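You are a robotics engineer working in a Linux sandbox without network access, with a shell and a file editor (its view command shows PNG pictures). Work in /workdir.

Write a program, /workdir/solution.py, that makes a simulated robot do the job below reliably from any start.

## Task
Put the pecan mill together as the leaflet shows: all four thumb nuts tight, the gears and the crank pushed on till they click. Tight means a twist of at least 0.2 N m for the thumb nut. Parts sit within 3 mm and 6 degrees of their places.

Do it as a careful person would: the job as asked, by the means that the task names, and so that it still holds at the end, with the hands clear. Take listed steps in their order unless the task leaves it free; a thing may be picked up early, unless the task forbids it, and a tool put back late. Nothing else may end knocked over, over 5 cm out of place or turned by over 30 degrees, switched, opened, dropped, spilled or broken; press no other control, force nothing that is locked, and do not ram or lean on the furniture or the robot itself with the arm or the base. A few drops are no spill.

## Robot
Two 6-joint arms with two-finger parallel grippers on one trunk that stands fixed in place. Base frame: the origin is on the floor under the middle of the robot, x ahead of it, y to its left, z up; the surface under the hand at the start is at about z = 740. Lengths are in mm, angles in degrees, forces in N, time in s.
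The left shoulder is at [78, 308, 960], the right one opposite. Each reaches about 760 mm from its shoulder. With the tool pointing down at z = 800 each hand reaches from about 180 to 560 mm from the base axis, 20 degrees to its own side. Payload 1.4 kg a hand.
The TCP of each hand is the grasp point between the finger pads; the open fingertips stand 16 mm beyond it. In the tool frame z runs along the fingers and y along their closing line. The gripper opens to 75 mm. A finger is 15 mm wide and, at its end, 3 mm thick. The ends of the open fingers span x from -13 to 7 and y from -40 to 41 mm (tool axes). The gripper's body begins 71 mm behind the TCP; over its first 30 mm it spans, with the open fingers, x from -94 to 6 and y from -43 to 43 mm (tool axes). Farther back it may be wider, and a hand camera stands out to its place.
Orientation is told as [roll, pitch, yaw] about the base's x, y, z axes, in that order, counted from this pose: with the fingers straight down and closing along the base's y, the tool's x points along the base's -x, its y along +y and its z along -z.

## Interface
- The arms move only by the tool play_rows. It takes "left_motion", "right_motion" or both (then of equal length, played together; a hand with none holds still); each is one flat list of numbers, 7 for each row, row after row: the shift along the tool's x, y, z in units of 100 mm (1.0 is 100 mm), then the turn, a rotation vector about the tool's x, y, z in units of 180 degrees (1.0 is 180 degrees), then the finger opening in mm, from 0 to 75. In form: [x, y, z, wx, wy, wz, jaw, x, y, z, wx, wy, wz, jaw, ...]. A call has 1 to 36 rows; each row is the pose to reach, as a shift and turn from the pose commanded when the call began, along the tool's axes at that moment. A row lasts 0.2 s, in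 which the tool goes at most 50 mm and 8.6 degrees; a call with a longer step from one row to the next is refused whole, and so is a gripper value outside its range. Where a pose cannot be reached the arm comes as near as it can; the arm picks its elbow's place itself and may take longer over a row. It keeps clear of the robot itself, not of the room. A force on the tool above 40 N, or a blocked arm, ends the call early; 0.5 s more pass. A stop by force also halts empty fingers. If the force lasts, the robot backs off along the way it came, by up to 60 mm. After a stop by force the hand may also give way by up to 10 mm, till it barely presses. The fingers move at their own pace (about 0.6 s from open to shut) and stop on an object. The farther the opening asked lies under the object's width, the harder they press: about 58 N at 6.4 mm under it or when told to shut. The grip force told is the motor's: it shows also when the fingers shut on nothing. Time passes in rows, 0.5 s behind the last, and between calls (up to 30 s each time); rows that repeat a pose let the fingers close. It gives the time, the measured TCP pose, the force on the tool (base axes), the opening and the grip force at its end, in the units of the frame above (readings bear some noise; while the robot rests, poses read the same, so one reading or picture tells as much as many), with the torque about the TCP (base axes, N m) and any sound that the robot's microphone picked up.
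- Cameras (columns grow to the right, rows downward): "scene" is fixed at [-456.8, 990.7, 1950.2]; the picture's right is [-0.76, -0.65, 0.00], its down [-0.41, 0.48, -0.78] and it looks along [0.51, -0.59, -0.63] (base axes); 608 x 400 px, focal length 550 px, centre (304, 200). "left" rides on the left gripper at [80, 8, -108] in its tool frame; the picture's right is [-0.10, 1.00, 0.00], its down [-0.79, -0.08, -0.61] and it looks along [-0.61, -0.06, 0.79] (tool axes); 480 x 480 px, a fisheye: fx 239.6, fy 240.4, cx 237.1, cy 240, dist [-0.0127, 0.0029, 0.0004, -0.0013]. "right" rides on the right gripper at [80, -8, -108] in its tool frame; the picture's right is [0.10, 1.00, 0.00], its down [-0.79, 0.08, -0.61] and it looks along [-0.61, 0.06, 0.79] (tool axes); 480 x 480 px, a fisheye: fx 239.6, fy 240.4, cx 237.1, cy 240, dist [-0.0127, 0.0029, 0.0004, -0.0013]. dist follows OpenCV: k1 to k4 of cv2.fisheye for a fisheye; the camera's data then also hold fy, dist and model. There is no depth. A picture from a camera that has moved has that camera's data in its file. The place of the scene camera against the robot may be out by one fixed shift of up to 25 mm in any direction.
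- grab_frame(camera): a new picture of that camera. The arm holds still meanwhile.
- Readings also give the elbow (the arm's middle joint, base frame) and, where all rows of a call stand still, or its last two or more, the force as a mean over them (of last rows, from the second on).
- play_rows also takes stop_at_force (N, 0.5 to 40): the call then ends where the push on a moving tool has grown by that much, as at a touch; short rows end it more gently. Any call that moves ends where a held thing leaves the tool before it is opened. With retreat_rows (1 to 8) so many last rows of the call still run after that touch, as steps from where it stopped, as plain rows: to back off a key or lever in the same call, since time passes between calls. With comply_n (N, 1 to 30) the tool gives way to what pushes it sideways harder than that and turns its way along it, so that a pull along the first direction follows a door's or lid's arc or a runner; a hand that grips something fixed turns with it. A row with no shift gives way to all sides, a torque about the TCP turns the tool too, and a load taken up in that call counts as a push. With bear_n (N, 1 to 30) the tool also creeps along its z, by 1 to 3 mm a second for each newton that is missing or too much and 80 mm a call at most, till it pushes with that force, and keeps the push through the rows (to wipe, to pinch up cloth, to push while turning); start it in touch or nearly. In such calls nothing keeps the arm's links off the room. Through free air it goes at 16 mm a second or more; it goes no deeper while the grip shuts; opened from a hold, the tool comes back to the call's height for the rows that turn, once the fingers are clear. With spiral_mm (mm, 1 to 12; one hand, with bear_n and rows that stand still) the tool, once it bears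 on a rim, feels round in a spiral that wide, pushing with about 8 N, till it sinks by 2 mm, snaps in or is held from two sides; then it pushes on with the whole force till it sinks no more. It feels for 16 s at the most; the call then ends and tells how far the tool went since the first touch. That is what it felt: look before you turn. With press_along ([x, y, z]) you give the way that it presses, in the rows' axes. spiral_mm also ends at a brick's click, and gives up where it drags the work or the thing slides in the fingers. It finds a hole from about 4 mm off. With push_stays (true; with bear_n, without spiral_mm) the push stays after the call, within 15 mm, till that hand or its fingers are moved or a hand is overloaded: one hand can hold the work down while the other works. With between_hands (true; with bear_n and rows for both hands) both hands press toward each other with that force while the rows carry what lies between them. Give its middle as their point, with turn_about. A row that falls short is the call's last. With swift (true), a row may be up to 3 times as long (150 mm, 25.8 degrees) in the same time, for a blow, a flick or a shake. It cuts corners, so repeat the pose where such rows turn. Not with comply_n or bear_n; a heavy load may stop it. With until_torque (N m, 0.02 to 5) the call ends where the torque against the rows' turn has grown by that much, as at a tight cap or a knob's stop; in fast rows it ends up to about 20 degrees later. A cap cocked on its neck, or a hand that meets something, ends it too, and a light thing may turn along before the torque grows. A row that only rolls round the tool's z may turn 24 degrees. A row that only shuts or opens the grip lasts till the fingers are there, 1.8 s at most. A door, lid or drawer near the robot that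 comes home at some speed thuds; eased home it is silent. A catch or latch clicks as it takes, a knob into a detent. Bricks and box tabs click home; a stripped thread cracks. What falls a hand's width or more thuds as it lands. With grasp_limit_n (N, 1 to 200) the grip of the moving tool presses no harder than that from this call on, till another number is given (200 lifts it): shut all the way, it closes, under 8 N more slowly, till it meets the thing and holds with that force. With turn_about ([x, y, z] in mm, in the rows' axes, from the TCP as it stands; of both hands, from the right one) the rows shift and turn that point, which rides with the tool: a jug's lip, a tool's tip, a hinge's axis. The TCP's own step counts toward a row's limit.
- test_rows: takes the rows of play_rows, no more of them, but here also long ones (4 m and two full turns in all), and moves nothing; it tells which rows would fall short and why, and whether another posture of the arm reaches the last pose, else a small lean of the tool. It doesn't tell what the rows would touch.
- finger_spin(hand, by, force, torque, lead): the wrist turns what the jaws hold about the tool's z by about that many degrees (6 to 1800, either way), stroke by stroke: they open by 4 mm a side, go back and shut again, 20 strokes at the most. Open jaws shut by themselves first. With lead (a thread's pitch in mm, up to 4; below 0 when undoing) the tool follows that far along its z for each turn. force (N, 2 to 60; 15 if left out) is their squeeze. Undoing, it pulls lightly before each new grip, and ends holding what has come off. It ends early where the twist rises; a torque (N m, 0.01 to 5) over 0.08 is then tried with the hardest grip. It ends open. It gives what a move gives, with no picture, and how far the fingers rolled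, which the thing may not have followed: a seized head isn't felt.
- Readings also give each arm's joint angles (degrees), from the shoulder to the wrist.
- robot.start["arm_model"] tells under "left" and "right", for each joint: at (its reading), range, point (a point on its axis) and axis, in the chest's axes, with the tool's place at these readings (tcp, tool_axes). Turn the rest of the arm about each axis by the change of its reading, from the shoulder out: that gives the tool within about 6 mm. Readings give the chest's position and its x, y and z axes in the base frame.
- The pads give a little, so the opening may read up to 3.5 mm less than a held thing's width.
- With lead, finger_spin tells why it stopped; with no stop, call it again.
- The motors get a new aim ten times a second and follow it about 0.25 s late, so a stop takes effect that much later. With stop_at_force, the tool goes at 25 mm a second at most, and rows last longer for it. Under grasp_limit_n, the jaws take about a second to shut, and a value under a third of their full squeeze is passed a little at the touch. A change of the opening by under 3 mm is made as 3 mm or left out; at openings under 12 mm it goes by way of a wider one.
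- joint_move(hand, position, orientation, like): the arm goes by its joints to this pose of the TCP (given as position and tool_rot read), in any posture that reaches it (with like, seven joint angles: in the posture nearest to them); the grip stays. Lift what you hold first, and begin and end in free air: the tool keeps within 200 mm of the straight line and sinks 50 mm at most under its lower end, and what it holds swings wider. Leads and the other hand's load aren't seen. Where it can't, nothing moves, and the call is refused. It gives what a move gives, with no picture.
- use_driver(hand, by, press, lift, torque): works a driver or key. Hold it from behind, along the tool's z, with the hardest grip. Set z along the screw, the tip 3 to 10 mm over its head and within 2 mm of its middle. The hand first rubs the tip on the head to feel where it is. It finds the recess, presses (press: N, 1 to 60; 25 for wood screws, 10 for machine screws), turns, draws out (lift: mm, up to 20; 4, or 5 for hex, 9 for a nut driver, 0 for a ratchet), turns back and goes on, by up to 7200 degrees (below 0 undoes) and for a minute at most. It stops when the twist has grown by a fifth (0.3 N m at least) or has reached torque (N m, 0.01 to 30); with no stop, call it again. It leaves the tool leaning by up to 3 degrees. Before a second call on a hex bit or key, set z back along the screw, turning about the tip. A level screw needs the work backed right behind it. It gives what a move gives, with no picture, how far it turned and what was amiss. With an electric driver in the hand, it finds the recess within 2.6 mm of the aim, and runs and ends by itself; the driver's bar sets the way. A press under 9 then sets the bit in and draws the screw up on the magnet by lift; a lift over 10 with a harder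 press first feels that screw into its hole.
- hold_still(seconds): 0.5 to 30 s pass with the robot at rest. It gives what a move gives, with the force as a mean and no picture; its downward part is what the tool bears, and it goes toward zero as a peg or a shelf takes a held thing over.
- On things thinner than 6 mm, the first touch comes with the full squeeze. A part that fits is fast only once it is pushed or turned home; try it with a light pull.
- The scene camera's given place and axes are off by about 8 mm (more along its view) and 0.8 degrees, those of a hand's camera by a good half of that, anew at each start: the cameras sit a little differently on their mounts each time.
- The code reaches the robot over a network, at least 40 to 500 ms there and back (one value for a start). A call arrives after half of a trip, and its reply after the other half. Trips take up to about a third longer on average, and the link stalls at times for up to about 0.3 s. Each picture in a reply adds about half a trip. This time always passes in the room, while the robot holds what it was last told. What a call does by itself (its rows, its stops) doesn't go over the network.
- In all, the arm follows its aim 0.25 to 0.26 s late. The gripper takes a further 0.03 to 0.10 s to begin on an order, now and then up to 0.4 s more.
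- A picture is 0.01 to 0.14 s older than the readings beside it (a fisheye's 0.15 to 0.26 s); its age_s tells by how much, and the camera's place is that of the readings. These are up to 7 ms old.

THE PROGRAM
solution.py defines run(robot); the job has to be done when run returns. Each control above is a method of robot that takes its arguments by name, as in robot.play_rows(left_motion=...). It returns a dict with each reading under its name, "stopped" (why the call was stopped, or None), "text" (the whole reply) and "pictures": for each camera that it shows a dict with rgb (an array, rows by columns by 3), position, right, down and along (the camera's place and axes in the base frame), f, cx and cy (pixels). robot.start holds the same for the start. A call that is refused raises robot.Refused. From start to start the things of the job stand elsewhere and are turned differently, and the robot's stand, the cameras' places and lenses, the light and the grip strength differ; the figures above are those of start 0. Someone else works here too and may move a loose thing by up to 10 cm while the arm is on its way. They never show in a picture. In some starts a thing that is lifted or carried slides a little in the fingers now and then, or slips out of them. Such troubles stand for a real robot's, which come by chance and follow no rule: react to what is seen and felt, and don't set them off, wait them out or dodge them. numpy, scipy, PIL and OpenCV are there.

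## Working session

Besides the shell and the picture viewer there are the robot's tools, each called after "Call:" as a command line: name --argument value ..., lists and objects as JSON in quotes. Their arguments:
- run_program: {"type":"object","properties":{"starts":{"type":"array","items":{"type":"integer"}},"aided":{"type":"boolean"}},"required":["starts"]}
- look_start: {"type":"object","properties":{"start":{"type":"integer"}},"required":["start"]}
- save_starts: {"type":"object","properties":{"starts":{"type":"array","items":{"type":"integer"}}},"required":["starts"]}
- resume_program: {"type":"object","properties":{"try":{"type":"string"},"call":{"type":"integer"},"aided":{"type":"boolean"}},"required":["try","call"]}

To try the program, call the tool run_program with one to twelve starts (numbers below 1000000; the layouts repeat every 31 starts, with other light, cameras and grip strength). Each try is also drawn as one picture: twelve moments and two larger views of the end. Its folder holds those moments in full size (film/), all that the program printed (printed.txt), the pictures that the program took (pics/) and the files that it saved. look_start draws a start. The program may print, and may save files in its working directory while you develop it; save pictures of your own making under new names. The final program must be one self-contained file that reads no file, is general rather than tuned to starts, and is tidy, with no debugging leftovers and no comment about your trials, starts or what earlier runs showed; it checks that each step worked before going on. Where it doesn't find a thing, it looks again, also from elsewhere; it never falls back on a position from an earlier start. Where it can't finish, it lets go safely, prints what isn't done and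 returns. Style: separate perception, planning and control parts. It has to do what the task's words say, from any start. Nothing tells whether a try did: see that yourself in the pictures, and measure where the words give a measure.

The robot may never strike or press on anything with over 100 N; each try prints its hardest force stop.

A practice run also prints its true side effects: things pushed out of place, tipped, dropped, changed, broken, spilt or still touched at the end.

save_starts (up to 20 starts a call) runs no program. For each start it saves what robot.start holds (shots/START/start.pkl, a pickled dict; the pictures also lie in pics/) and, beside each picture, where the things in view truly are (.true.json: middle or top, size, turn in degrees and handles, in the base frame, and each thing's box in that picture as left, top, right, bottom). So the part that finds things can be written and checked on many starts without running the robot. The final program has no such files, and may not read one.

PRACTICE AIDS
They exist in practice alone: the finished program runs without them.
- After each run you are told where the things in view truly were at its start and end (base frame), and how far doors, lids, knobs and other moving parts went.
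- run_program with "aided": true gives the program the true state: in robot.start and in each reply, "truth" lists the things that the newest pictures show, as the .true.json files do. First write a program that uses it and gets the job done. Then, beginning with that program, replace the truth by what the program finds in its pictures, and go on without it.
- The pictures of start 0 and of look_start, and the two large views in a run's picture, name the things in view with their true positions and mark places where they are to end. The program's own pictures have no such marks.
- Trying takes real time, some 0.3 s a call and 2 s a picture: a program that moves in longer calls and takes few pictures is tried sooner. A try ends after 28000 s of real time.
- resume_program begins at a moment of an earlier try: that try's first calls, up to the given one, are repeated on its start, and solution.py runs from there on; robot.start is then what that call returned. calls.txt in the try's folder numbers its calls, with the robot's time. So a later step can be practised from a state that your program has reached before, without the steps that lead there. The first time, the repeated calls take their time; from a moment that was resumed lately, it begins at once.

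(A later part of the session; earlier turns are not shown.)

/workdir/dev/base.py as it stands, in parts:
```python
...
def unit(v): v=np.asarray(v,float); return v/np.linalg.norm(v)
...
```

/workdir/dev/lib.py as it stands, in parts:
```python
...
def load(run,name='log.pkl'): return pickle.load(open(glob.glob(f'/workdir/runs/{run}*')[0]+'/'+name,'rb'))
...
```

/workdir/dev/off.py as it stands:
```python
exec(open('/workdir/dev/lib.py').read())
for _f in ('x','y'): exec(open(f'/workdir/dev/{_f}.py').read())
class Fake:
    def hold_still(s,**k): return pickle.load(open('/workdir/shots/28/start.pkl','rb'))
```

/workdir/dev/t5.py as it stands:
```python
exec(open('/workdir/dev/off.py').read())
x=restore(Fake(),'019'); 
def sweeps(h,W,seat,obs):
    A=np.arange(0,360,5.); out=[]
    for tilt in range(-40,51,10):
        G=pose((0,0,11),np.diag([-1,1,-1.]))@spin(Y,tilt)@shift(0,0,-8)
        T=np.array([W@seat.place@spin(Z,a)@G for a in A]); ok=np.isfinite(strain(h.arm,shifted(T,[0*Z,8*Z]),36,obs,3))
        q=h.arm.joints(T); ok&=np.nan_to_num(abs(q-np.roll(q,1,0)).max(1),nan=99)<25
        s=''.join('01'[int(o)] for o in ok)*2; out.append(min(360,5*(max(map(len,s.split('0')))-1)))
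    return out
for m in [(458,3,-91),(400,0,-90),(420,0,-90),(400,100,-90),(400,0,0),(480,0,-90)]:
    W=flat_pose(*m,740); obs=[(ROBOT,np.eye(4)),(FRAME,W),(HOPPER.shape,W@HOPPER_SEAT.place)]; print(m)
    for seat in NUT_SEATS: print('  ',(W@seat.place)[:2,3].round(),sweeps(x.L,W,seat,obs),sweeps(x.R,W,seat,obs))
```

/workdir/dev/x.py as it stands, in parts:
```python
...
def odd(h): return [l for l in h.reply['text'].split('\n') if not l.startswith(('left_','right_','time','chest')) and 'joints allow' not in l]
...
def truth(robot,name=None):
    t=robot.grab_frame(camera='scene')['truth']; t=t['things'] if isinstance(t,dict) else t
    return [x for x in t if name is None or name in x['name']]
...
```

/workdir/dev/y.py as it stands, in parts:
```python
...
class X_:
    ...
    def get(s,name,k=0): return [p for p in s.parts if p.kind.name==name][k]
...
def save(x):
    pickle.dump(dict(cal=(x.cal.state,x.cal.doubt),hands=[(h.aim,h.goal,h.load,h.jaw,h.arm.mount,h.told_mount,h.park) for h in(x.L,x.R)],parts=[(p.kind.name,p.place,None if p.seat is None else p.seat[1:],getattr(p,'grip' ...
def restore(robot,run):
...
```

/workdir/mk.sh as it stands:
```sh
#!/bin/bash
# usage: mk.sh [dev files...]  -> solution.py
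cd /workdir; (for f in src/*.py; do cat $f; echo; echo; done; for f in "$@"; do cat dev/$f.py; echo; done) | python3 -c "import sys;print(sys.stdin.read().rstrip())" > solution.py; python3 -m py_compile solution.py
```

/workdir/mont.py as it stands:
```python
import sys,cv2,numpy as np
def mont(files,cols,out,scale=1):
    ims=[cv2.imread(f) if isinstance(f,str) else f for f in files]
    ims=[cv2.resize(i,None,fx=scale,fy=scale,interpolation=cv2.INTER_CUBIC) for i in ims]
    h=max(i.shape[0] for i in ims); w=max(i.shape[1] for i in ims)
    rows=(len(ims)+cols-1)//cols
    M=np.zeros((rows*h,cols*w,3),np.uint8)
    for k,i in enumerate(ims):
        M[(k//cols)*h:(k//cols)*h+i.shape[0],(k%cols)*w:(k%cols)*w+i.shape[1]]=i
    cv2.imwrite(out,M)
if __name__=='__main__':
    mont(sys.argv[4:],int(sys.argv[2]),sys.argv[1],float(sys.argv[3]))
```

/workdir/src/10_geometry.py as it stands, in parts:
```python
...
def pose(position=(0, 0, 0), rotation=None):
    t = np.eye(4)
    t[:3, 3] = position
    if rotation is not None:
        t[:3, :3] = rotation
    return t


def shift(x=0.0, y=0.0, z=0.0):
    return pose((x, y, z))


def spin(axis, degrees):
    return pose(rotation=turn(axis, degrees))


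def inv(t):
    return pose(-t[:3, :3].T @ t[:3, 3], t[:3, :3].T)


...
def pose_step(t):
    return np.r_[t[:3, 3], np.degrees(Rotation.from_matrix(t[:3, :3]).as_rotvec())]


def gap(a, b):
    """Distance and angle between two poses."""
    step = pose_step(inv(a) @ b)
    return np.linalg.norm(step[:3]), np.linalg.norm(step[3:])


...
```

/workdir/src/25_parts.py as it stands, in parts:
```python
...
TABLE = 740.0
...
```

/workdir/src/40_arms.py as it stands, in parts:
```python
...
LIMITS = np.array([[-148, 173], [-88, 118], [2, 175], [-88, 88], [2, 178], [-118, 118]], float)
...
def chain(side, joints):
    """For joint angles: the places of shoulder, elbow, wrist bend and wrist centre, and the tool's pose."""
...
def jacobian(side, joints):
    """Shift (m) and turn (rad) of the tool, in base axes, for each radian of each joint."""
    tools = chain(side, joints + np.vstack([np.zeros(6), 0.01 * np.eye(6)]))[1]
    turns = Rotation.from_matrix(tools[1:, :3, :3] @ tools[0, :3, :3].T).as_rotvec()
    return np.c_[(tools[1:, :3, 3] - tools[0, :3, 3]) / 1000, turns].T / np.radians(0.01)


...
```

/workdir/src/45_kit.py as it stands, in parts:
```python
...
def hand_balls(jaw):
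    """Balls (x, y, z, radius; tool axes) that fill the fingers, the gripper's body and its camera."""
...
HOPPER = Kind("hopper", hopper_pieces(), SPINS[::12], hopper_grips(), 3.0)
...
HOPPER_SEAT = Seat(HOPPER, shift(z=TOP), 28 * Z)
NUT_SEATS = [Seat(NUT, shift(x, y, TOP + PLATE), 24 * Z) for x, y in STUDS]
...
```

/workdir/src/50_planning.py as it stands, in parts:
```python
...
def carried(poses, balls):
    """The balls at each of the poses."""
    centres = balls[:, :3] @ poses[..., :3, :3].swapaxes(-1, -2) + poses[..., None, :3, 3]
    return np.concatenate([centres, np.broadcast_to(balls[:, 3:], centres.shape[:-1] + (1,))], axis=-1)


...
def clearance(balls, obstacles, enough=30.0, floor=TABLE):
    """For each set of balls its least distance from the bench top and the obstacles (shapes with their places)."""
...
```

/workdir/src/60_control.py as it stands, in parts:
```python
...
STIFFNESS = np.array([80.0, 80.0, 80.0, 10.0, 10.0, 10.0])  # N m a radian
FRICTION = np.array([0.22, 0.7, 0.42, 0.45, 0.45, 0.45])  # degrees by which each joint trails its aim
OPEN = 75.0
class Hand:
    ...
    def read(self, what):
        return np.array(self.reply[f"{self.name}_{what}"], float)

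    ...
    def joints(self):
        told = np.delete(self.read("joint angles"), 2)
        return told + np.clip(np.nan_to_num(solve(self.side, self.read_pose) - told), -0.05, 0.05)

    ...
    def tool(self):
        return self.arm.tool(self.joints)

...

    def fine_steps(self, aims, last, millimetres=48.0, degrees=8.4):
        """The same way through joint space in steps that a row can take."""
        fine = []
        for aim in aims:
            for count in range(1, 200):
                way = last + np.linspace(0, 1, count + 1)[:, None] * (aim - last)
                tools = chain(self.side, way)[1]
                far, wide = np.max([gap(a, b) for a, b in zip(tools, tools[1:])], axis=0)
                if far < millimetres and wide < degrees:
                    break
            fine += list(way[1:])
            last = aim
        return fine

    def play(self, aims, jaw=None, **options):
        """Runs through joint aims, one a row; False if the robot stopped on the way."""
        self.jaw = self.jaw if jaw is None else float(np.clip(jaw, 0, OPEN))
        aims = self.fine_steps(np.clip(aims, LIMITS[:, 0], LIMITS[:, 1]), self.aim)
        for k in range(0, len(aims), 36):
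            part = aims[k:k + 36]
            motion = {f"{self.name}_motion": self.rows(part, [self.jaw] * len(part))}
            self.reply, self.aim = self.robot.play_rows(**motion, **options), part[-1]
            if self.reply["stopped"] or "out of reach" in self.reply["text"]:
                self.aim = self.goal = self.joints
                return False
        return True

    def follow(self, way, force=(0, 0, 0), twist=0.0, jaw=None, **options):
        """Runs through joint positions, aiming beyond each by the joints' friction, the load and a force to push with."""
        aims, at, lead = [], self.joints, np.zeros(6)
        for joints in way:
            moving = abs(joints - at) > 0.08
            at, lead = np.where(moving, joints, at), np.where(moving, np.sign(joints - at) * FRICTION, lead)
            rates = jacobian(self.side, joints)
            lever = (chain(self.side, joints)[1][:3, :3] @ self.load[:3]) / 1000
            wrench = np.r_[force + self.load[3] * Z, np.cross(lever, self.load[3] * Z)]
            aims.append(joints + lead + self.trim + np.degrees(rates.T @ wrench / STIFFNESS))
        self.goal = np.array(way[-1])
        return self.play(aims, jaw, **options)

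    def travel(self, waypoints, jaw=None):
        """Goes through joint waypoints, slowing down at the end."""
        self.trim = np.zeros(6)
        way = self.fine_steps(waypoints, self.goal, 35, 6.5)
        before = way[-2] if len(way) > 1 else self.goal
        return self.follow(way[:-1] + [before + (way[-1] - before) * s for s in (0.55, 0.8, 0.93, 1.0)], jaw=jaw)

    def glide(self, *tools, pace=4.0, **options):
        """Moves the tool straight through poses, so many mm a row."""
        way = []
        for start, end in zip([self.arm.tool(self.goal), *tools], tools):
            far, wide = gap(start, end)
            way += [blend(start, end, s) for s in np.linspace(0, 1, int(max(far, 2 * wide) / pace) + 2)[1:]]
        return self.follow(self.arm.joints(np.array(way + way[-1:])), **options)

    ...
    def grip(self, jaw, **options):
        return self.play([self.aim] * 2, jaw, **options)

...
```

```bash
cd /workdir; sed -i 's/pose((0,0,11),np.diag/pose((0,0,12.5),np.diag/; s/shift(0,0,-8)/shift(0,0,-10)/; s/36,obs,3))/34,obs,2))/' dev/t5.py; python3 dev/t5.py; cat > dev/t6.py <<'E'
exec(open('/workdir/dev/off.py').read())
A=np.arange(0,360,15.); obs=[(HOPPER.shape,shift(z=TABLE)@HOPPER_SEAT.place)]
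print(A)
for tilt in range(-60,71,15):
    G=pose((0,0,12.5),np.diag([-1,1,-1.]))@spin(Y,tilt)@shift(0,0,-10)
    T=np.array([shift(z=TABLE)@NUT_SEATS[1].place@spin(Z,a)@G for a in A]); print(tilt,clearance(carried(T,hand_balls(34)),obs).round().astype(int))
E
python3 dev/t6.py
```

```text
(458, 3, -91)
   [503.  76.] [90, 65, 35, -5, 0, 15, 25, 25, 25, 20] [-5, -5, -5, -5, -5, -5, -5, -5, -5, -5]
   [501. -72.] [-5, -5, -5, -5, -5, -5, -5, -5, -5, -5] [90, 65, 35, -5, -5, 15, 20, 20, 20, 20]
   [415.  78.] [110, 95, 50, 50, 70, 65, 50, 40, 45, 35] [5, -5, 15, -5, -5, -5, 15, 15, 15, 15]
   [413. -70.] [15, -5, 20, -5, -5, 0, 15, 15, 15, 15] [110, 95, 50, 45, 65, 55, 45, 40, 35, 30]
(400, 0, -90)
   [444.  74.] [105, 85, 50, 50, 75, 50, 40, 35, 35, 30] [5, -5, -5, -5, -5, -5, 5, -5, -5, -5]
   [444. -74.] [5, -5, -5, -5, -5, -5, 5, 0, 0, -5] [100, 80, 50, 50, 60, 40, 40, 35, 30, 30]
   [356.  74.] [115, 105, 50, 45, 65, 65, 65, 60, 50, 45] [15, -5, 20, 95, 15, 10, 25, 25, 25, 25]
   [356. -74.] [15, -5, 20, 110, 25, 10, 30, 30, 25, 25] [120, 105, 50, 40, 60, 60, 65, 50, 45, 40]
(420, 0, -90)
   [464.  74.] [100, 80, 50, 50, 45, 40, 35, 30, 35, 25] [0, -5, -5, -5, -5, -5, 0, -5, -5, -5]
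   [464. -74.] [0, -5, -5, -5, -5, -5, 5, 0, -5, -5] [100, 75, 50, 40, 40, 30, 30, 30, 30, 25]
   [376.  74.] [115, 100, 50, 45, 65, 65, 60, 55, 45, 40] [15, -5, 20, -5, 0, 5, 25, 25, 25, 25]
   [376. -74.] [15, -5, 20, 65, 10, 5, 25, 20, 25, 20] [115, 105, 50, 45, 65, 60, 55, 45, 45, 35]
(400, 100, -90)
   [444. 174.] [100, 80, 50, 65, 90, 70, 55, 50, 40, 35] [-5, -5, -5, -5, -5, -5, -5, -5, -5, -5]
   [444.  26.] [30, 10, 20, 105, 35, 30, 25, 25, 20, 10] [100, 75, 40, -5, -5, 10, 15, 20, 25, 15]
   [356. 174.] [100, 90, 50, 60, 80, 80, 95, 70, 60, 50] [-5, -5, -5, -5, -5, -5, -5, 0, 5, 5]
   [356.  26.] [35, 25, 20, 110, 140, 65, 50, 50, 40, 35] [120, 105, 50, 30, 50, 45, 35, 35, 35, 30]
(400, 0, 0)
   [326.  44.] [130, 105, 50, 30, 50, 50, 65, 55, 45, 40] [110, 90, 50, 45, 65, 50, 40, 40, 35, 30]
   [474.  44.] [5, -5, 20, 75, 0, 0, 20, 30, 25, 25] [0, -5, -5, -5, -5, -5, 0, -5, -5, -5]
   [326. -44.] [110, 95, 50, 40, 65, 50, 40, 35, 30, 30] [125, 105, 50, 35, 55, 55, 65, 55, 50, 40]
   [474. -44.] [-5, -5, -5, -5, -5, -5, -5, -5, -5, -5] [5, -5, 20, 60, -5, -5, 20, 25, 20, 20]
(480, 0, -90)
   [524.  74.] [80, 55, 15, -5, -5, 5, 15, 20, 20, 20] [-5, -5, -5, -5, -5, -5, -5, -5, -5, -5]
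   [524. -74.] [-5, -5, -5, -5, -5, -5, -5, -5, -5, -5] [85, 55, 15, -5, -5, 5, 15, 15, 15, 15]
   [436.  74.] [105, 90, 50, 50, 70, 55, 45, 40, 35, 30] [5, -5, -5, -5, -5, -5, 10, 15, 15, 10]
   [436. -74.] [10, -5, -5, -5, -5, -5, 10, 10, 15, 15] [105, 90, 50, 50, 65, 45, 40, 35, 35, 30]
[  0.  15.  30.  45.  60.  75.  90. 105. 120. 135. 150. 165. 180. 195. 210. 225. 240. 255. 270. 285. 300. 315. 330. 345.]
-60 [-17 -17 -17 -17  -9 -11  -6   4   6   6   6   6   6   6   6   6   6   6   5   1  -1  -3  -9  -8]
-45 [-11  -4 -12 -11  -8 -10  -3   4   6   6   6   6   6   6   6   6   6   4   1   0  -4  -5  -9  -8]
-30 [-2  0  0 -4 -5 -3 -3  1  0  5  6  6  6  6  6  5  1  0  0 -1 -3 -6 -4 -3]
-15 [ 6  4  2  1 -1 -2 -3 -1 -1 -3 -2  1  4  4  1 -3 -3 -1 -2 -1 -4  1  2  4]
0 [ 7  7  7  5  3  3 -3  0 -4 -5 -5 -7 -5 -4 -1 -7 -7 -5 -4  2  3  5  7  7]
15 [  6   6   6   6   6   2   1   0  -5  -5  -8  -8  -7  -7 -11  -6  -9  -8  -6   2   6   6   6   6]
30 [  5   5   5   5   5   5   5   3   0  -5  -8 -13  -8 -14 -13  -9 -10 -12  -6   2   5   5   5   5]
45 [  4   4   4   4   4   4   4   4   4  -1  -6 -12 -22 -22 -22 -22 -18 -16 -10  -6   3   4   4   4]
60 [  1   2   2   3   3   3   2   1   0   0  -6 -13 -24 -21 -33 -23 -14 -12 -10 -10 -10  -1   0   0]
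```

```bash
cd /workdir; grep -n " 60[5-9]\.\| 61[01]\." runs/021_start28/calls.txt; cat > dev/e11.py <<'E'
def run(robot):
    x=restore(robot,'021'); W,goal,z,_=pickle.load(open('/workdir/runs/021_start28/nut.pkl','rb')); h=x.L; p=x.get('thumb nut',1)
    def nut(tag): 
        t=[t for t in truth(robot,'nut') if t['centre'][2]>800]; print('  ',tag,h.reply['time'],[(t['centre'],t['yaw'],t['foot_top_z']) for t in t],*odd(h))
    P=W@shift(z=z-1)@goal@spin(Z,-20); h.glide(P@p.grip); nut('start'); h.grip(32)
    def rub(P,F,S,cycles,rows):
        T=P@p.grip; c=unit(T[:3,1]*(1,1,0)); t=np.cross(c,Z); aims=[]; fs=[]; way=[]
        for a in np.linspace(0,2*np.pi*cycles,rows*cycles+1)[1:]:
            s=np.clip(1.6*np.cos(a),-1,1); way.append(shift(*(t*S*np.sin(a)-c*3*s))@T); fs.append(-c*F*s)
        q=h.arm.joints(np.array(way)); prev=np.vstack([h.joints,q[:-1]])
        h.play([qq+FRICTION*np.sign(qq-pp)+np.degrees(jacobian(h.side,qq)[:3].T@f/STIFFNESS) for qq,pp,f in zip(q,prev,fs)]+[h.arm.joints(T)])
    for F,S,cyc,rows in ((1.5,9,1,12),(1.5,9,1,12),(3,9,1,12),(3,9,1,12),(3,13,1,12),(3,13,1,12),(3,12,1,8),(3,12,2,8),(2,12,2,8),(4,12,2,8),(3,12,2,6)):
        rub(P,F,S,cyc,rows); nut((F,S,cyc,rows))
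    pickle.dump((W,goal,z,_),open('nut.pkl','wb')); save(x)
E
./mk.sh x y e11
```

```text
279:279 605.9 s play_rows
280:280 606.0 s grab_frame
281:281 606.3 s grab_frame
282:282 610.9 s play_rows
283:283 611.0 s grab_frame
```

Call:
resume_program --try "021_start28" --call 281 --aided true

```text
start 28: the program ran to its end; ended at 654 s after 27 calls; force stops 0; side effects: none; picture: runs/022_start28/film.png
truly, at the start (base frame, mm): mill frame middle [454.0, 3.0, 824.0], turned -91.0 degrees; catch box middle [273.0, 127.0, 762.0], turned 6.0 degrees; white bearing middle [465.0, 313.0, 752.0], turned -129.0 degrees; blue bearing middle [269.0, 410.0, 757.0], turned 76.0 degrees; white bearing middle [280.0, 265.0, 758.0], turned -90.0 degrees; blue bearing middle [607.0, -29.0, 757.0], turned 135.0 degrees; black roller middle [471.0, 215.0, 769.0], turned -90.0 degrees; silver roller middle [463.0, 147.0, 769.0], turned -90.0 degrees; hopper middle [455.0, -232.0, 770.0], turned -91.0 degrees; finger guard middle [237.0, -489.0, 762.0], turned 124.0 degrees; hopper lid middle [390.0, -427.0, 758.0], turned 43.0 degrees; black gear middle [254.0, -117.0, 750.0], turned 52.0 degrees; brass gear middle [236.0, -236.0, 750.0], turned 139.0 degrees; crank middle [263.0, -364.0, 751.0], turned 158.0 degrees; thumb nut middle [352.0, 1.0, 748.0], turned 179.0 degrees; thumb nut middle [271.0, -6.0, 748.0], turned -37.0 degrees
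truly, at the end (base frame, mm): mill frame middle [454.0, 3.0, 824.0], turned -91.0 degrees; catch box middle [273.0, 127.0, 762.0], turned 6.0 degrees; white bearing middle [414.0, 4.0, 842.0], turned -91.0 degrees; blue bearing middle [607.0, -29.0, 757.0], turned 135.0 degrees; hopper middle [459.0, 4.0, 920.0], turned -91.0 degrees; finger guard middle [237.0, -489.0, 762.0], turned 124.0 degrees; hopper lid middle [390.0, -427.0, 758.0], turned 43.0 degrees; black gear middle [254.0, -117.0, 750.0], turned 52.0 degrees; brass gear middle [236.0, -236.0, 750.0], turned 139.0 degrees; crank middle [263.0, -364.0, 751.0], turned 158.0 degrees; thumb nut middle [352.0, 1.0, 748.0], turned 179.0 degrees; thumb nut middle [416.0, 78.0, 909.0], turned 20.0 degrees; thumb nut middle [351.0, -171.0, 748.0], turned -65.0 degrees; thumb nut middle [482.0, -409.0, 748.0], turned 78.0 degrees; roller rest middle [478.0, 179.0, 756.0], turned -91.0 degrees; bearing rack middle [304.0, 265.0, 747.0], turned -90.0 degrees
   start 611.6 [([416.0, 78.0, 909.0], 151.0, [901.0, 918.0])]
   (1.5, 9, 1, 12) 616.4 [([416.0, 78.0, 909.0], 146.0, [901.0, 918.0])]
   (1.5, 9, 1, 12) 620.0 [([416.0, 78.0, 909.0], 138.0, [901.0, 918.0])]
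   (3, 9, 1, 12) 623.5 [([416.0, 78.0, 909.0], 133.0, [901.0, 918.0])]
   (3, 9, 1, 12) 627.0 [([416.0, 78.0, 909.0], 129.0, [901.0, 918.0])]
   (3, 13, 1, 12) 630.5 [([416.0, 78.0, 909.0], 117.0, [901.0, 918.0])]
   (3, 13, 1, 12) 634.1 [([416.0, 78.0, 909.0], 103.0, [901.0, 918.0])]
   (3, 12, 1, 8) 636.8 [([416.0, 78.0, 909.0], 88.0, [901.0, 918.0])]
   (3, 12, 2, 8) 641.1 [([416.0, 78.0, 909.0], 67.0, [901.0, 918.0])]
   (2, 12, 2, 8) 645.6 [([416.0, 78.0, 909.0], 41.0, [901.0, 918.0])]
   (4, 12, 2, 8) 650.0 [([416.0, 78.0, 909.0], 29.0, [901.0, 918.0])]
   (3, 12, 2, 6) 653.5 [([416.0, 78.0, 909.0], 20.0, [901.0, 918.0])]
```

```bash
cd /workdir; python3 - <<'E'
s=open('src/60_control.py').read()
a=s.index('    def fine_steps('); b=s.index('    def follow(')
s=s[:a]+'''    def fine_steps(self, aims, last, millimetres=48.0, degrees=8.4):
        """For each aim the steps through joint space, each short enough for a row, that lead to it."""
        steps = []
        for aim in aims:
            for count in range(1, 200):
                way = last + np.linspace(0, 1, count + 1)[:, None] * (aim - last)
                tools = chain(self.side, way)[1]
                far, wide = np.max([gap(a, b) for a, b in zip(tools, tools[1:])], axis=0)
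                if far < millimetres and wide < degrees:
                    break
            steps.append(way[1:])
            last = aim
        return steps

    def play(self, aims, jaw=None, **options):
        """Runs through joint aims, with one opening for all or for each; False if the robot stopped on the way."""
        steps = self.fine_steps(np.clip(aims, LIMITS[:, 0], LIMITS[:, 1]), self.aim)
        jaws = np.broadcast_to(np.clip(self.jaw if jaw is None else jaw, 0, OPEN), len(steps))
        aims, jaws = np.vstack(steps), np.repeat(jaws, [len(s) for s in steps])
        for k in range(0, len(aims), 36):
            rows = slice(k, k + 36)
            self.reply = self.robot.play_rows(**{f"{self.name}_motion": self.rows(aims[rows], jaws[rows])}, **options)
            self.aim, self.jaw = aims[rows][-1], float(jaws[rows][-1])
            if self.reply["stopped"] or "out of reach" in self.reply["text"]:
                self.aim = self.goal = self.joints
                return False
        return True

'''+s[b:]
s=s.replace("way = self.fine_steps(waypoints, self.goal, 35, 6.5)","way = list(np.vstack(self.fine_steps(waypoints, self.goal, 35, 6.5)))")
open('src/60_control.py','w').write(s)
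E
cat > dev/e11.py <<'E'
def run(robot):
    x=restore(robot,'021'); W,goal,z,_=pickle.load(open('/workdir/runs/021_start28/nut.pkl','rb')); h=x.L; p=x.get('thumb nut',1)
    def nut(): 
        t=[t for t in truth(robot,'nut') if t['centre'][2]>800]; print('      ',[(t['centre'],t['yaw'],t['foot_top_z']) for t in t])
    P=h.tool@inv(p.grip); P[:3,:3]=(W@goal)[:3,:3]; P[:2,3]=(P[:2,3]+(W@goal)[:2,3])/2; z0=P[2,3]; tot=0; S=65
    def stroke(jaw,S,z,**o):
        T=lambda a:shift(z=z)@P@spin(Z,a)@p.grip; n=int(S/7.5)+1; A=np.linspace(0,-S,n+1)
        ang=[A[-1],*A[::-1][1:],0,0,*A[1:],A[-1]]; jaws=[34]*(n+2)+[jaw]*(n+2)
        ang=np.array(ang)+5; ang[0]=h.last
        q=h.arm.joints(np.array([T(a) for a in ang])); h.last=ang[-1]; q[0]=h.goal
        h.follow(q,jaw=jaws,**o)
        d=pose_step(inv(T(ang[-1])@inv(p.grip))@h.tool@inv(p.grip)); print(round(h.reply['time']),jaw,'miss',d,'F',h.read('force'),'T',h.read('wrist_torque'),'w',h.width,h.read('gripper_force'),*odd(h)); return d
    h.last=0
    for k in range(60):
        d=stroke(23.5,S,-min(8,tot/360)); tot+=S
        if k%5==0: nut()
        if abs(h.read('wrist_torque')[2])>.15: break
    nut(); pickle.dump((W,goal,z,_),open('nut.pkl','wb')); save(x)
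    for jaw in (24.5,24,23.5,23,22,21,20,0):
        stroke(jaw,15,-min(8,tot/360)); nut()
E
./mk.sh x y e11
```

```text
(no output)
```

Call:
resume_program --try "021_start28" --call 281 --aided true

```text
start 28: the program ran to its end; ended at 982 s after 91 calls; force stops 0; side effects: mill nut1 is still touched; picture: runs/023_start28/film.png
truly, at the start (base frame, mm): mill frame middle [454.0, 3.0, 824.0], turned -91.0 degrees; catch box middle [273.0, 127.0, 762.0], turned 6.0 degrees; white bearing middle [465.0, 313.0, 752.0], turned -129.0 degrees; blue bearing middle [269.0, 410.0, 757.0], turned 76.0 degrees; white bearing middle [280.0, 265.0, 758.0], turned -90.0 degrees; blue bearing middle [607.0, -29.0, 757.0], turned 135.0 degrees; black roller middle [471.0, 215.0, 769.0], turned -90.0 degrees; silver roller middle [463.0, 147.0, 769.0], turned -90.0 degrees; hopper middle [455.0, -232.0, 770.0], turned -91.0 degrees; finger guard middle [237.0, -489.0, 762.0], turned 124.0 degrees; hopper lid middle [390.0, -427.0, 758.0], turned 43.0 degrees; black gear middle [254.0, -117.0, 750.0], turned 52.0 degrees; brass gear middle [236.0, -236.0, 750.0], turned 139.0 degrees; crank middle [263.0, -364.0, 751.0], turned 158.0 degrees; thumb nut middle [352.0, 1.0, 748.0], turned 179.0 degrees; thumb nut middle [271.0, -6.0, 748.0], turned -37.0 degrees
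truly, at the end (base frame, mm): mill frame middle [453.0, 3.0, 824.0], turned -90.0 degrees; catch box middle [273.0, 127.0, 762.0], turned 6.0 degrees; white bearing middle [502.0, 3.0, 842.0], turned 90.0 degrees; white bearing middle [413.0, 4.0, 842.0], turned -90.0 degrees; blue bearing middle [607.0, -29.0, 757.0], turned 135.0 degrees; black roller middle [449.0, 24.0, 854.0], turned -91.0 degrees; silver roller middle [440.0, -17.0, 854.0], turned -91.0 degrees; hopper middle [458.0, 4.0, 920.0], turned -90.0 degrees; finger guard middle [237.0, -489.0, 762.0], turned 124.0 degrees; hopper lid middle [390.0, -427.0, 758.0], turned 43.0 degrees; black gear middle [254.0, -117.0, 750.0], turned 52.0 degrees; brass gear middle [236.0, -236.0, 750.0], turned 139.0 degrees; crank middle [263.0, -364.0, 751.0], turned 158.0 degrees; thumb nut middle [352.0, 1.0, 748.0], turned 179.0 degrees; thumb nut middle [414.0, 77.0, 903.0], turned 141.0 degrees; thumb nut middle [351.0, -171.0, 748.0], turned -65.0 degrees
w 23.6 0.8 stopped in row 20 (left hand): the held thing left the tool; the commanded pose is now the measured one
931 23.5 miss [ 3.97 -6.29 -1.34 -0.94 -0.45 19.11] F [-0.2  2.4 -1. ] T [0.02 0.03 0.03] w 22.6 0.3 stopped in row 20 (left hand): the held thing left the tool; the commanded pose is now the measured one
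       [([414.0, 77.0, 903.0], 150.0, [895.0, 912.0])]
937 23.5 miss [ 3.37 -8.4  -0.86 -1.55 -0.22 17.2 ] F [ 0.1 -0.4  0.1] T [0.   0.01 0.03] w 22.4 0.0 stopped in row 21 (left hand): the held thing left the tool; the commanded pose is now the measured one
942 23.5 miss [ 2.04 -6.02 -1.63 -0.99 -0.08  7.61] F [-1.4  1.6 -1.2] T [ 0.01 -0.01  0.02] w 22.6 1.4 stopped in row 23 (left hand): the held thing left the tool; the commanded pose is now the measured one
948 23.5 miss [ 1.06 -6.69 -1.04 -1.29  0.22  3.61] F [-0.5  0.3 -0.3] T [ 0.04 -0.01 -0.04] w 23.4 0.4 stopped in row 21 (left hand): the held thing left the tool; the commanded pose is now the measured one
953 23.5 miss [ 3.11 -6.35 -2.05 -0.77 -0.23 15.11] F [-1.3  0.7 -0.9] T [ 0.04  0.   -0.01] w 22.4 0.7 stopped in row 20 (left hand): the held thing left the tool; the commanded pose is now the measured one
       [([414.0, 77.0, 903.0], 150.0, [895.0, 912.0])]
957 24.5 miss [ 2.15 -1.87 -1.85 -0.18 -0.68  0.84] F [-2.3  0.7  0.5] T [0.01 0.03 0.12] w 25.8 7.6
       [([414.0, 77.0, 903.0], 150.0, [895.0, 912.0])]
961 24 miss [ 2.58 -2.81 -1.14 -0.18 -0.71  1.14] F [-1.   1.1  0. ] T [0.05 0.08 0.15] w 25.5 9.1
       [([414.0, 77.0, 903.0], 150.0, [895.0, 912.0])]
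965 23.5 miss [ 2.03 -1.76 -0.75  0.01 -0.74  1.45] F [-1.5  0.   0.2] T [0.05 0.06 0.22] w 25.5 16.3
       [([414.0, 77.0, 903.0], 149.0, [895.0, 912.0])]
968 23 miss [ 2.23 -1.51 -0.67 -0.   -0.95  1.94] F [-0.4  0.1 -0.2] T [0.16 0.14 0.21] w 25.3 20.2
       [([414.0, 77.0, 903.0], 149.0, [895.0, 912.0])]
972 22 miss [ 2.16 -1.8  -1.28  0.09 -0.75  2.25] F [-0.8  1.3 -0.4] T [0.01 0.16 0.31] w 24.9 25.3
       [([414.0, 77.0, 903.0], 148.0, [895.0, 912.0])]
975 21 miss [ 2.35 -1.16 -0.77  0.27 -1.05  2.75] F [-2.  -1.2 -0.2] T [0.13 0.25 0.42] w 24.3 28.9
       [([414.0, 77.0, 903.0], 143.0, [895.0, 912.0])]
978 20 miss [ 1.99 -1.52 -1.28  0.07 -1.06  2.84] F [ 0.  -0.5 -0.1] T [0.19 0.12 0.39] w 24.3 31.3
       [([414.0, 77.0, 903.0], 143.0, [895.0, 912.0])]
982 0 miss [ 2.07 -0.95 -0.97  0.07 -1.06  3.24] F [-1.  -0.2  0.2] T [0.18 0.37 0.4 ] w 23.8 58.1
       [([414.0, 77.0, 903.0], 141.0, [895.0, 912.0])]
```

```bash
cd /workdir; cut -c1-220 runs/023_start28/printed.txt | head -22
```

```text
616 23.5 miss [ 0.3   0.47 -2.36  0.48 -0.06  0.54] F [-0.9 -0.4  0.6] T [0.09 0.02 0.03] w 26.0 22.7
       [([416.0, 78.0, 909.0], 106.0, [901.0, 918.0])]
622 23.5 miss [ 0.42 -0.52 -2.04  0.06  0.08  0.44] F [-0.6 -0.4  0. ] T [ 0.08 -0.02  0.  ] w 24.5 8.9
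628 23.5 miss [ 0.64  0.61 -1.46  0.6  -0.18  0.24] F [-2.6  1.2 -0.1] T [-0.01 -0.07  0.06] w 26.0 22.7
634 23.5 miss [ 0.96 -0.35 -1.64  0.05  0.12  0.64] F [-2.2  0.3  0. ] T [ 0.07 -0.03 -0.02] w 24.9 10.9
640 23.5 miss [ 0.41  0.53 -1.64  0.37 -0.22  0.14] F [-2.7  0.   0.4] T [-0.02 -0.05  0.06] w 25.8 21.7
645 23.5 miss [ 0.17 -0.79 -1.65 -0.18  0.23  0.53] F [ 0.4 -1.2  1.9] T [0.19 0.09 0.04] w 25.5 15.8
       [([416.0, 78.0, 908.0], 142.0, [900.0, 917.0])]
651 23.5 miss [ 0.48 -0.88 -1.58  0.09  0.26  0.54] F [-1.7  1.4  0.5] T [0.09 0.02 0.03] w 24.7 12.7
657 23.5 miss [ 0.64 -0.04 -2.46  0.37 -0.05  0.54] F [-0.8  0.2 -0.2] T [0.22 0.1  0.08] w 26.0 22.1
663 23.5 miss [ 0.49  0.75 -1.49  0.24  0.09  0.61] F [-1.9  1.2  0.3] T [ 0.04  0.02 -0.01] w 24.5 8.4
669 23.5 miss [ 0.42 -0.48 -1.91  0.25  0.06  0.61] F [-2.   2.2 -1. ] T [0.09 0.1  0.04] w 26.0 22.6
674 23.5 miss [ 1.08 -0.44 -1.94  0.16 -0.02  0.34] F [-2.   0.9  0. ] T [ 0.16 -0.02  0.02] w 25.1 11.5
       [([416.0, 78.0, 908.0], -176.0, [899.0, 916.0])]
680 23.5 miss [ 0.33 -1.53 -1.8  -0.16  0.05  0.63] F [-1.1  0.7  0.4] T [0.1  0.08 0.05] w 24.9 11.0
686 23.5 miss [ 0.57  0.17 -1.92  0.26 -0.04  0.64] F [-0.4 -1.   0.3] T [0.13 0.01 0.07] w 26.0 21.4
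692 23.5 miss [-0.03 -0.43 -1.07  0.37  0.16  0.55] F [ 1.7 -1.   2.2] T [0.09 0.11 0.01] w 24.5 9.0
698 23.5 miss [ 0.61 -0.19 -1.38  0.17 -0.14  0.23] F [-0.5  0.7 -0.1] T [0.05 0.03 0.04] w 26.0 22.6
704 23.5 miss [ 0.63 -0.19 -1.83  0.06  0.08  0.34] F [-0.2  0.1  0. ] T [0.14 0.08 0.07] w 24.9 9.6
       [([416.0, 78.0, 907.0], -133.0, [898.0, 915.0])]
710 23.5 miss [ 0.14 -0.2  -1.66  0.31 -0.01  0.24] F [0.4 1.  0.3] T [-0.01  0.    0.03] w 25.8 21.8
716 23.5 miss [ 0.36 -0.31 -2.42  0.05  0.29  0.54] F [-1.9  0.   0.1] T [0.06 0.03 0.02] w 25.3 15.8
```

```bash
cd /workdir; cut -c1-170 runs/023_start28/printed.txt | sed -n '23,66p'; python3 - <<'E'
import cv2,glob
from mont import mont
mont(['runs/023_start28/film.png'],1,'v/a.jpg'); im=cv2.imread('runs/023_start28/film.png'); cv2.imwrite('v/a.jpg',im[600:])
E
```

```text
722 23.5 miss [ 0.12 -0.38 -2.13  0.13  0.1   0.66] F [-2.2  1.  -0.3] T [0.   0.   0.04] w 24.7 12.0
728 23.5 miss [ 0.51  0.56 -2.38  0.36 -0.24  0.44] F [-2.   1.  -0.2] T [-0.01  0.02  0.04] w 26.0 22.2
733 23.5 miss [ 0.75 -0.28 -2.37  0.08 -0.35  0.33] F [-0.8  1.   0.1] T [0.08 0.01 0.05] w 24.5 8.2
       [([416.0, 78.0, 906.0], -91.0, [897.0, 914.0])]
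739 23.5 miss [ 0.55  0.22 -2.39  0.26 -0.14  0.44] F [-1.5  1.1 -0.2] T [0.14 0.04 0.05] w 26.0 22.6
745 23.5 miss [ 0.53  0.13 -1.76 -0.03 -0.04  0.73] F [-2.8  1.6  0.1] T [ 0.01 -0.06  0.03] w 25.1 11.5
751 23.5 miss [ 0.67  1.1  -2.56  0.48 -0.15  0.34] F [-2.9  2.9  0. ] T [-0.04 -0.04  0.01] w 25.8 17.0
756 23.5 miss [ 0.48 -0.44 -1.97 -0.03  0.06  0.74] F [-1.7  1.   0.9] T [0.13 0.02 0.04] w 25.5 15.6
762 23.5 miss [ 0.41 -0.19 -2.59  0.26  0.06  0.64] F [-1.3  0.3  0. ] T [0.06 0.03 0.05] w 24.7 6.5
       [([416.0, 78.0, 905.0], -49.0, [896.0, 913.0])]
768 23.5 miss [ 0.37  0.42 -1.58  0.36  0.08  0.35] F [-1.5  0.6 -0.1] T [0.08 0.03 0.06] w 26.0 22.6
774 23.5 miss [ 0.63  0.26 -3.    0.34 -0.04  0.56] F [-1.5  1.   0.8] T [ 0.07 -0.02  0.09] w 24.7 8.8
780 23.5 miss [ 0.24  0.35 -2.21  0.2   0.1   0.51] F [-1.7  1.6 -0.3] T [0.11 0.04 0.07] w 26.0 22.6
786 23.5 miss [ 0.89 -0.03 -2.85  0.28 -0.25  0.32] F [-3.3  2.3 -0.3] T [-0.03 -0.1   0.04] w 25.3 15.6
792 23.5 miss [ 0.3  -1.77 -2.67 -0.43  0.08  0.43] F [-1.8  0.9 -0.2] T [0.1  0.03 0.07] w 24.9 13.3
       [([416.0, 78.0, 904.0], -9.0, [895.0, 912.0])]
798 23.5 miss [ 0.19 -0.52 -1.83  0.02  0.01  0.61] F [-1.2  1.3 -0.4] T [0.09 0.08 0.06] w 26.0 22.0
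804 23.5 miss [ 0.35  0.57 -2.2   0.2   0.14  0.55] F [-1.4 -0.5 -0.2] T [0.15 0.08 0.04] w 24.5 8.3
810 23.5 miss [ 0.46  1.3  -2.69  0.4   0.04  0.54] F [-0.6  0.1 -0.3] T [0.14 0.14 0.06] w 25.5 18.6
816 23.5 miss [ 0.32 -6.6  -1.79 -1.12  0.11  0.41] F [-1.7  1.5  0.3] T [ 0.01 -0.04 -0.04] w 23.8 0.9 stopped in row 23 (left hand): the held thing left the tool; the c
820 23.5 miss [ 2.38 -7.11 -1.48 -1.04 -0.24 14.11] F [-1.4  1.4 -1. ] T [ 0.01 -0.06  0.04] w 23.0 1.3 stopped in row 20 (left hand): the held thing left the tool; the c
       [([416.0, 78.0, 903.0], 161.0, [895.0, 912.0])]
826 23.5 miss [ 2.44 -7.28 -1.59 -1.14 -0.24 13.81] F [-1.9  1.2 -0.8] T [ 0.01 -0.04  0.  ] w 22.8 1.6 stopped in row 21 (left hand): the held thing left the tool; the c
831 23.5 miss [ 2.18 -6.39 -0.55 -1.33 -0.24 13.31] F [-2.2  2.1 -0.9] T [ 0.02 -0.05  0.03] w 23.8 1.5 stopped in row 21 (left hand): the held thing left the tool; the c
837 23.5 miss [ 2.37 -8.96 -0.55 -1.61  0.01 12.8 ] F [ 0.4 -1.7 -0.5] T [0.04 0.01 0.01] w 22.6 1.0 stopped in row 21 (left hand): the held thing left the tool; the comm
842 23.5 miss [ 2.18 -7.49 -1.08 -1.38  0.1  12.01] F [1.  0.4 0. ] T [0.05 0.02 0.05] w 22.6 1.4 stopped in row 21 (left hand): the held thing left the tool; the command
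847 23.5 miss [ 2.49 -7.61 -1.5  -1.08 -0.11 13.51] F [-1.6  2.8 -1.5] T [ 0.05 -0.01  0.03] w 22.8 0.6 stopped in row 21 (left hand): the held thing left the tool; the c
       [([416.0, 78.0, 903.0], 158.0, [895.0, 912.0])]
853 23.5 miss [ 1.87 -6.   -0.91 -1.37 -0.29 11.2 ] F [-1.6  1.7 -1.2] T [-0.01  0.01 -0.05] w 22.8 15.4 stopped in row 21 (left hand): the held thing left the tool; the 
858 23.5 miss [ 3.02 -7.73 -0.44 -1.41 -0.06 19.05] F [1.8 0.9 0.2] T [0.   0.01 0.02] w 23.2 0.4 stopped in row 20 (left hand): the held thing left the tool; the command
864 23.5 miss [ 2.81 -9.17 -1.52 -1.59 -0.1  16.5 ] F [ 0.6 -1.3  0.1] T [ 0.04 -0.01 -0.02] w 22.6 0.6 stopped in row 21 (left hand): the held thing left the tool; the c
869 23.5 miss [ 1.34 -6.7  -0.74 -1.08  0.26  6.41] F [ 1.5  0.3 -0.7] T [ 0.03 -0.01  0.05] w 23.2 1.6 stopped in row 23 (left hand): the held thing left the tool; the c
874 23.5 miss [ 3.51 -6.85 -1.08 -1.17 -0.27 19.11] F [-0.1  1.5 -2.1] T [0.05 0.05 0.02] w 23.4 0.5 stopped in row 19 (left hand): the held thing left the tool; the comm
       [([415.0, 78.0, 903.0], 152.0, [895.0, 912.0])]
880 23.5 miss [ 3.1  -9.61 -1.42 -1.69 -0.11 16.6 ] F [ 0.3 -0.3  0.8] T [-0.05 -0.04 -0.01] w 22.4 0.0 stopped in row 21 (left hand): the held thing left the tool; the c
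887 23.5 miss [ 1.03 -8.71 -0.99 -1.47 -0.03  6.1 ] F [ 0.8 -0.7 -0.3] T [ 0.01 -0.02  0.01] w 22.6 0.1 stopped in row 23 (left hand): the held thing left the tool; the c
892 23.5 miss [ 1.44 -8.08 -0.68 -1.67 -0.18  6.66] F [ 0.6 -0.1  0.3] T [ 0.02 -0.02 -0.02] w 23.2 0.4 stopped in row 21 (left hand): the held thing left the tool; the c
898 23.5 miss [ 2.4  -8.79 -0.78 -1.45  0.05 13.31] F [ 0.6 -0.2  0.9] T [ 0.04  0.01 -0.03] w 23.2 0.2 stopped in row 20 (left hand): the held thing left the tool; the c
903 23.5 miss [ 2.82 -6.81 -1.45 -0.7  -0.15 13.62] F [-1.9  2.6 -0.4] T [ 0.05 -0.06  0.  ] w 22.6 0.0 stopped in row 21 (left hand): the held thing left the tool; the c
       [([415.0, 77.0, 903.0], 150.0, [895.0, 912.0])]
908 23.5 miss [ 2.99 -6.14 -0.71 -1.32 -0.43 14.8 ] F [ 0.6  1.2 -0.7] T [0.02 0.01 0.02] w 23.9 1.0 stopped in row 21 (left hand): the held thing left the tool; the comm
915 23.5 miss [ 3.48 -7.76 -1.23 -1.53 -0.14 16.7 ] F [-0.6  1.  -0.5] T [0.02 0.   0.  ] w 23.8 0.1 stopped in row 21 (left hand): the held thing left the tool; the comm
920 23.5 miss [ 1.07 -5.82 -1.27 -1.02 -0.01  2.81] F [-1.4  2.6 -0.5] T [-0.01  0.01  0.01] w 22.8 2.2 stopped in row 23 (left hand): the held thing left the tool; the c
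926 23.5 miss [ 2.61 -5.64 -1.1  -1.06 -0.28 11.01] F [-0.2  3.1  0.6] T [0.02 0.   0.  ] w 23.6 0.8 stopped in row 20 (left hand): the held thing left the tool; the comm
```

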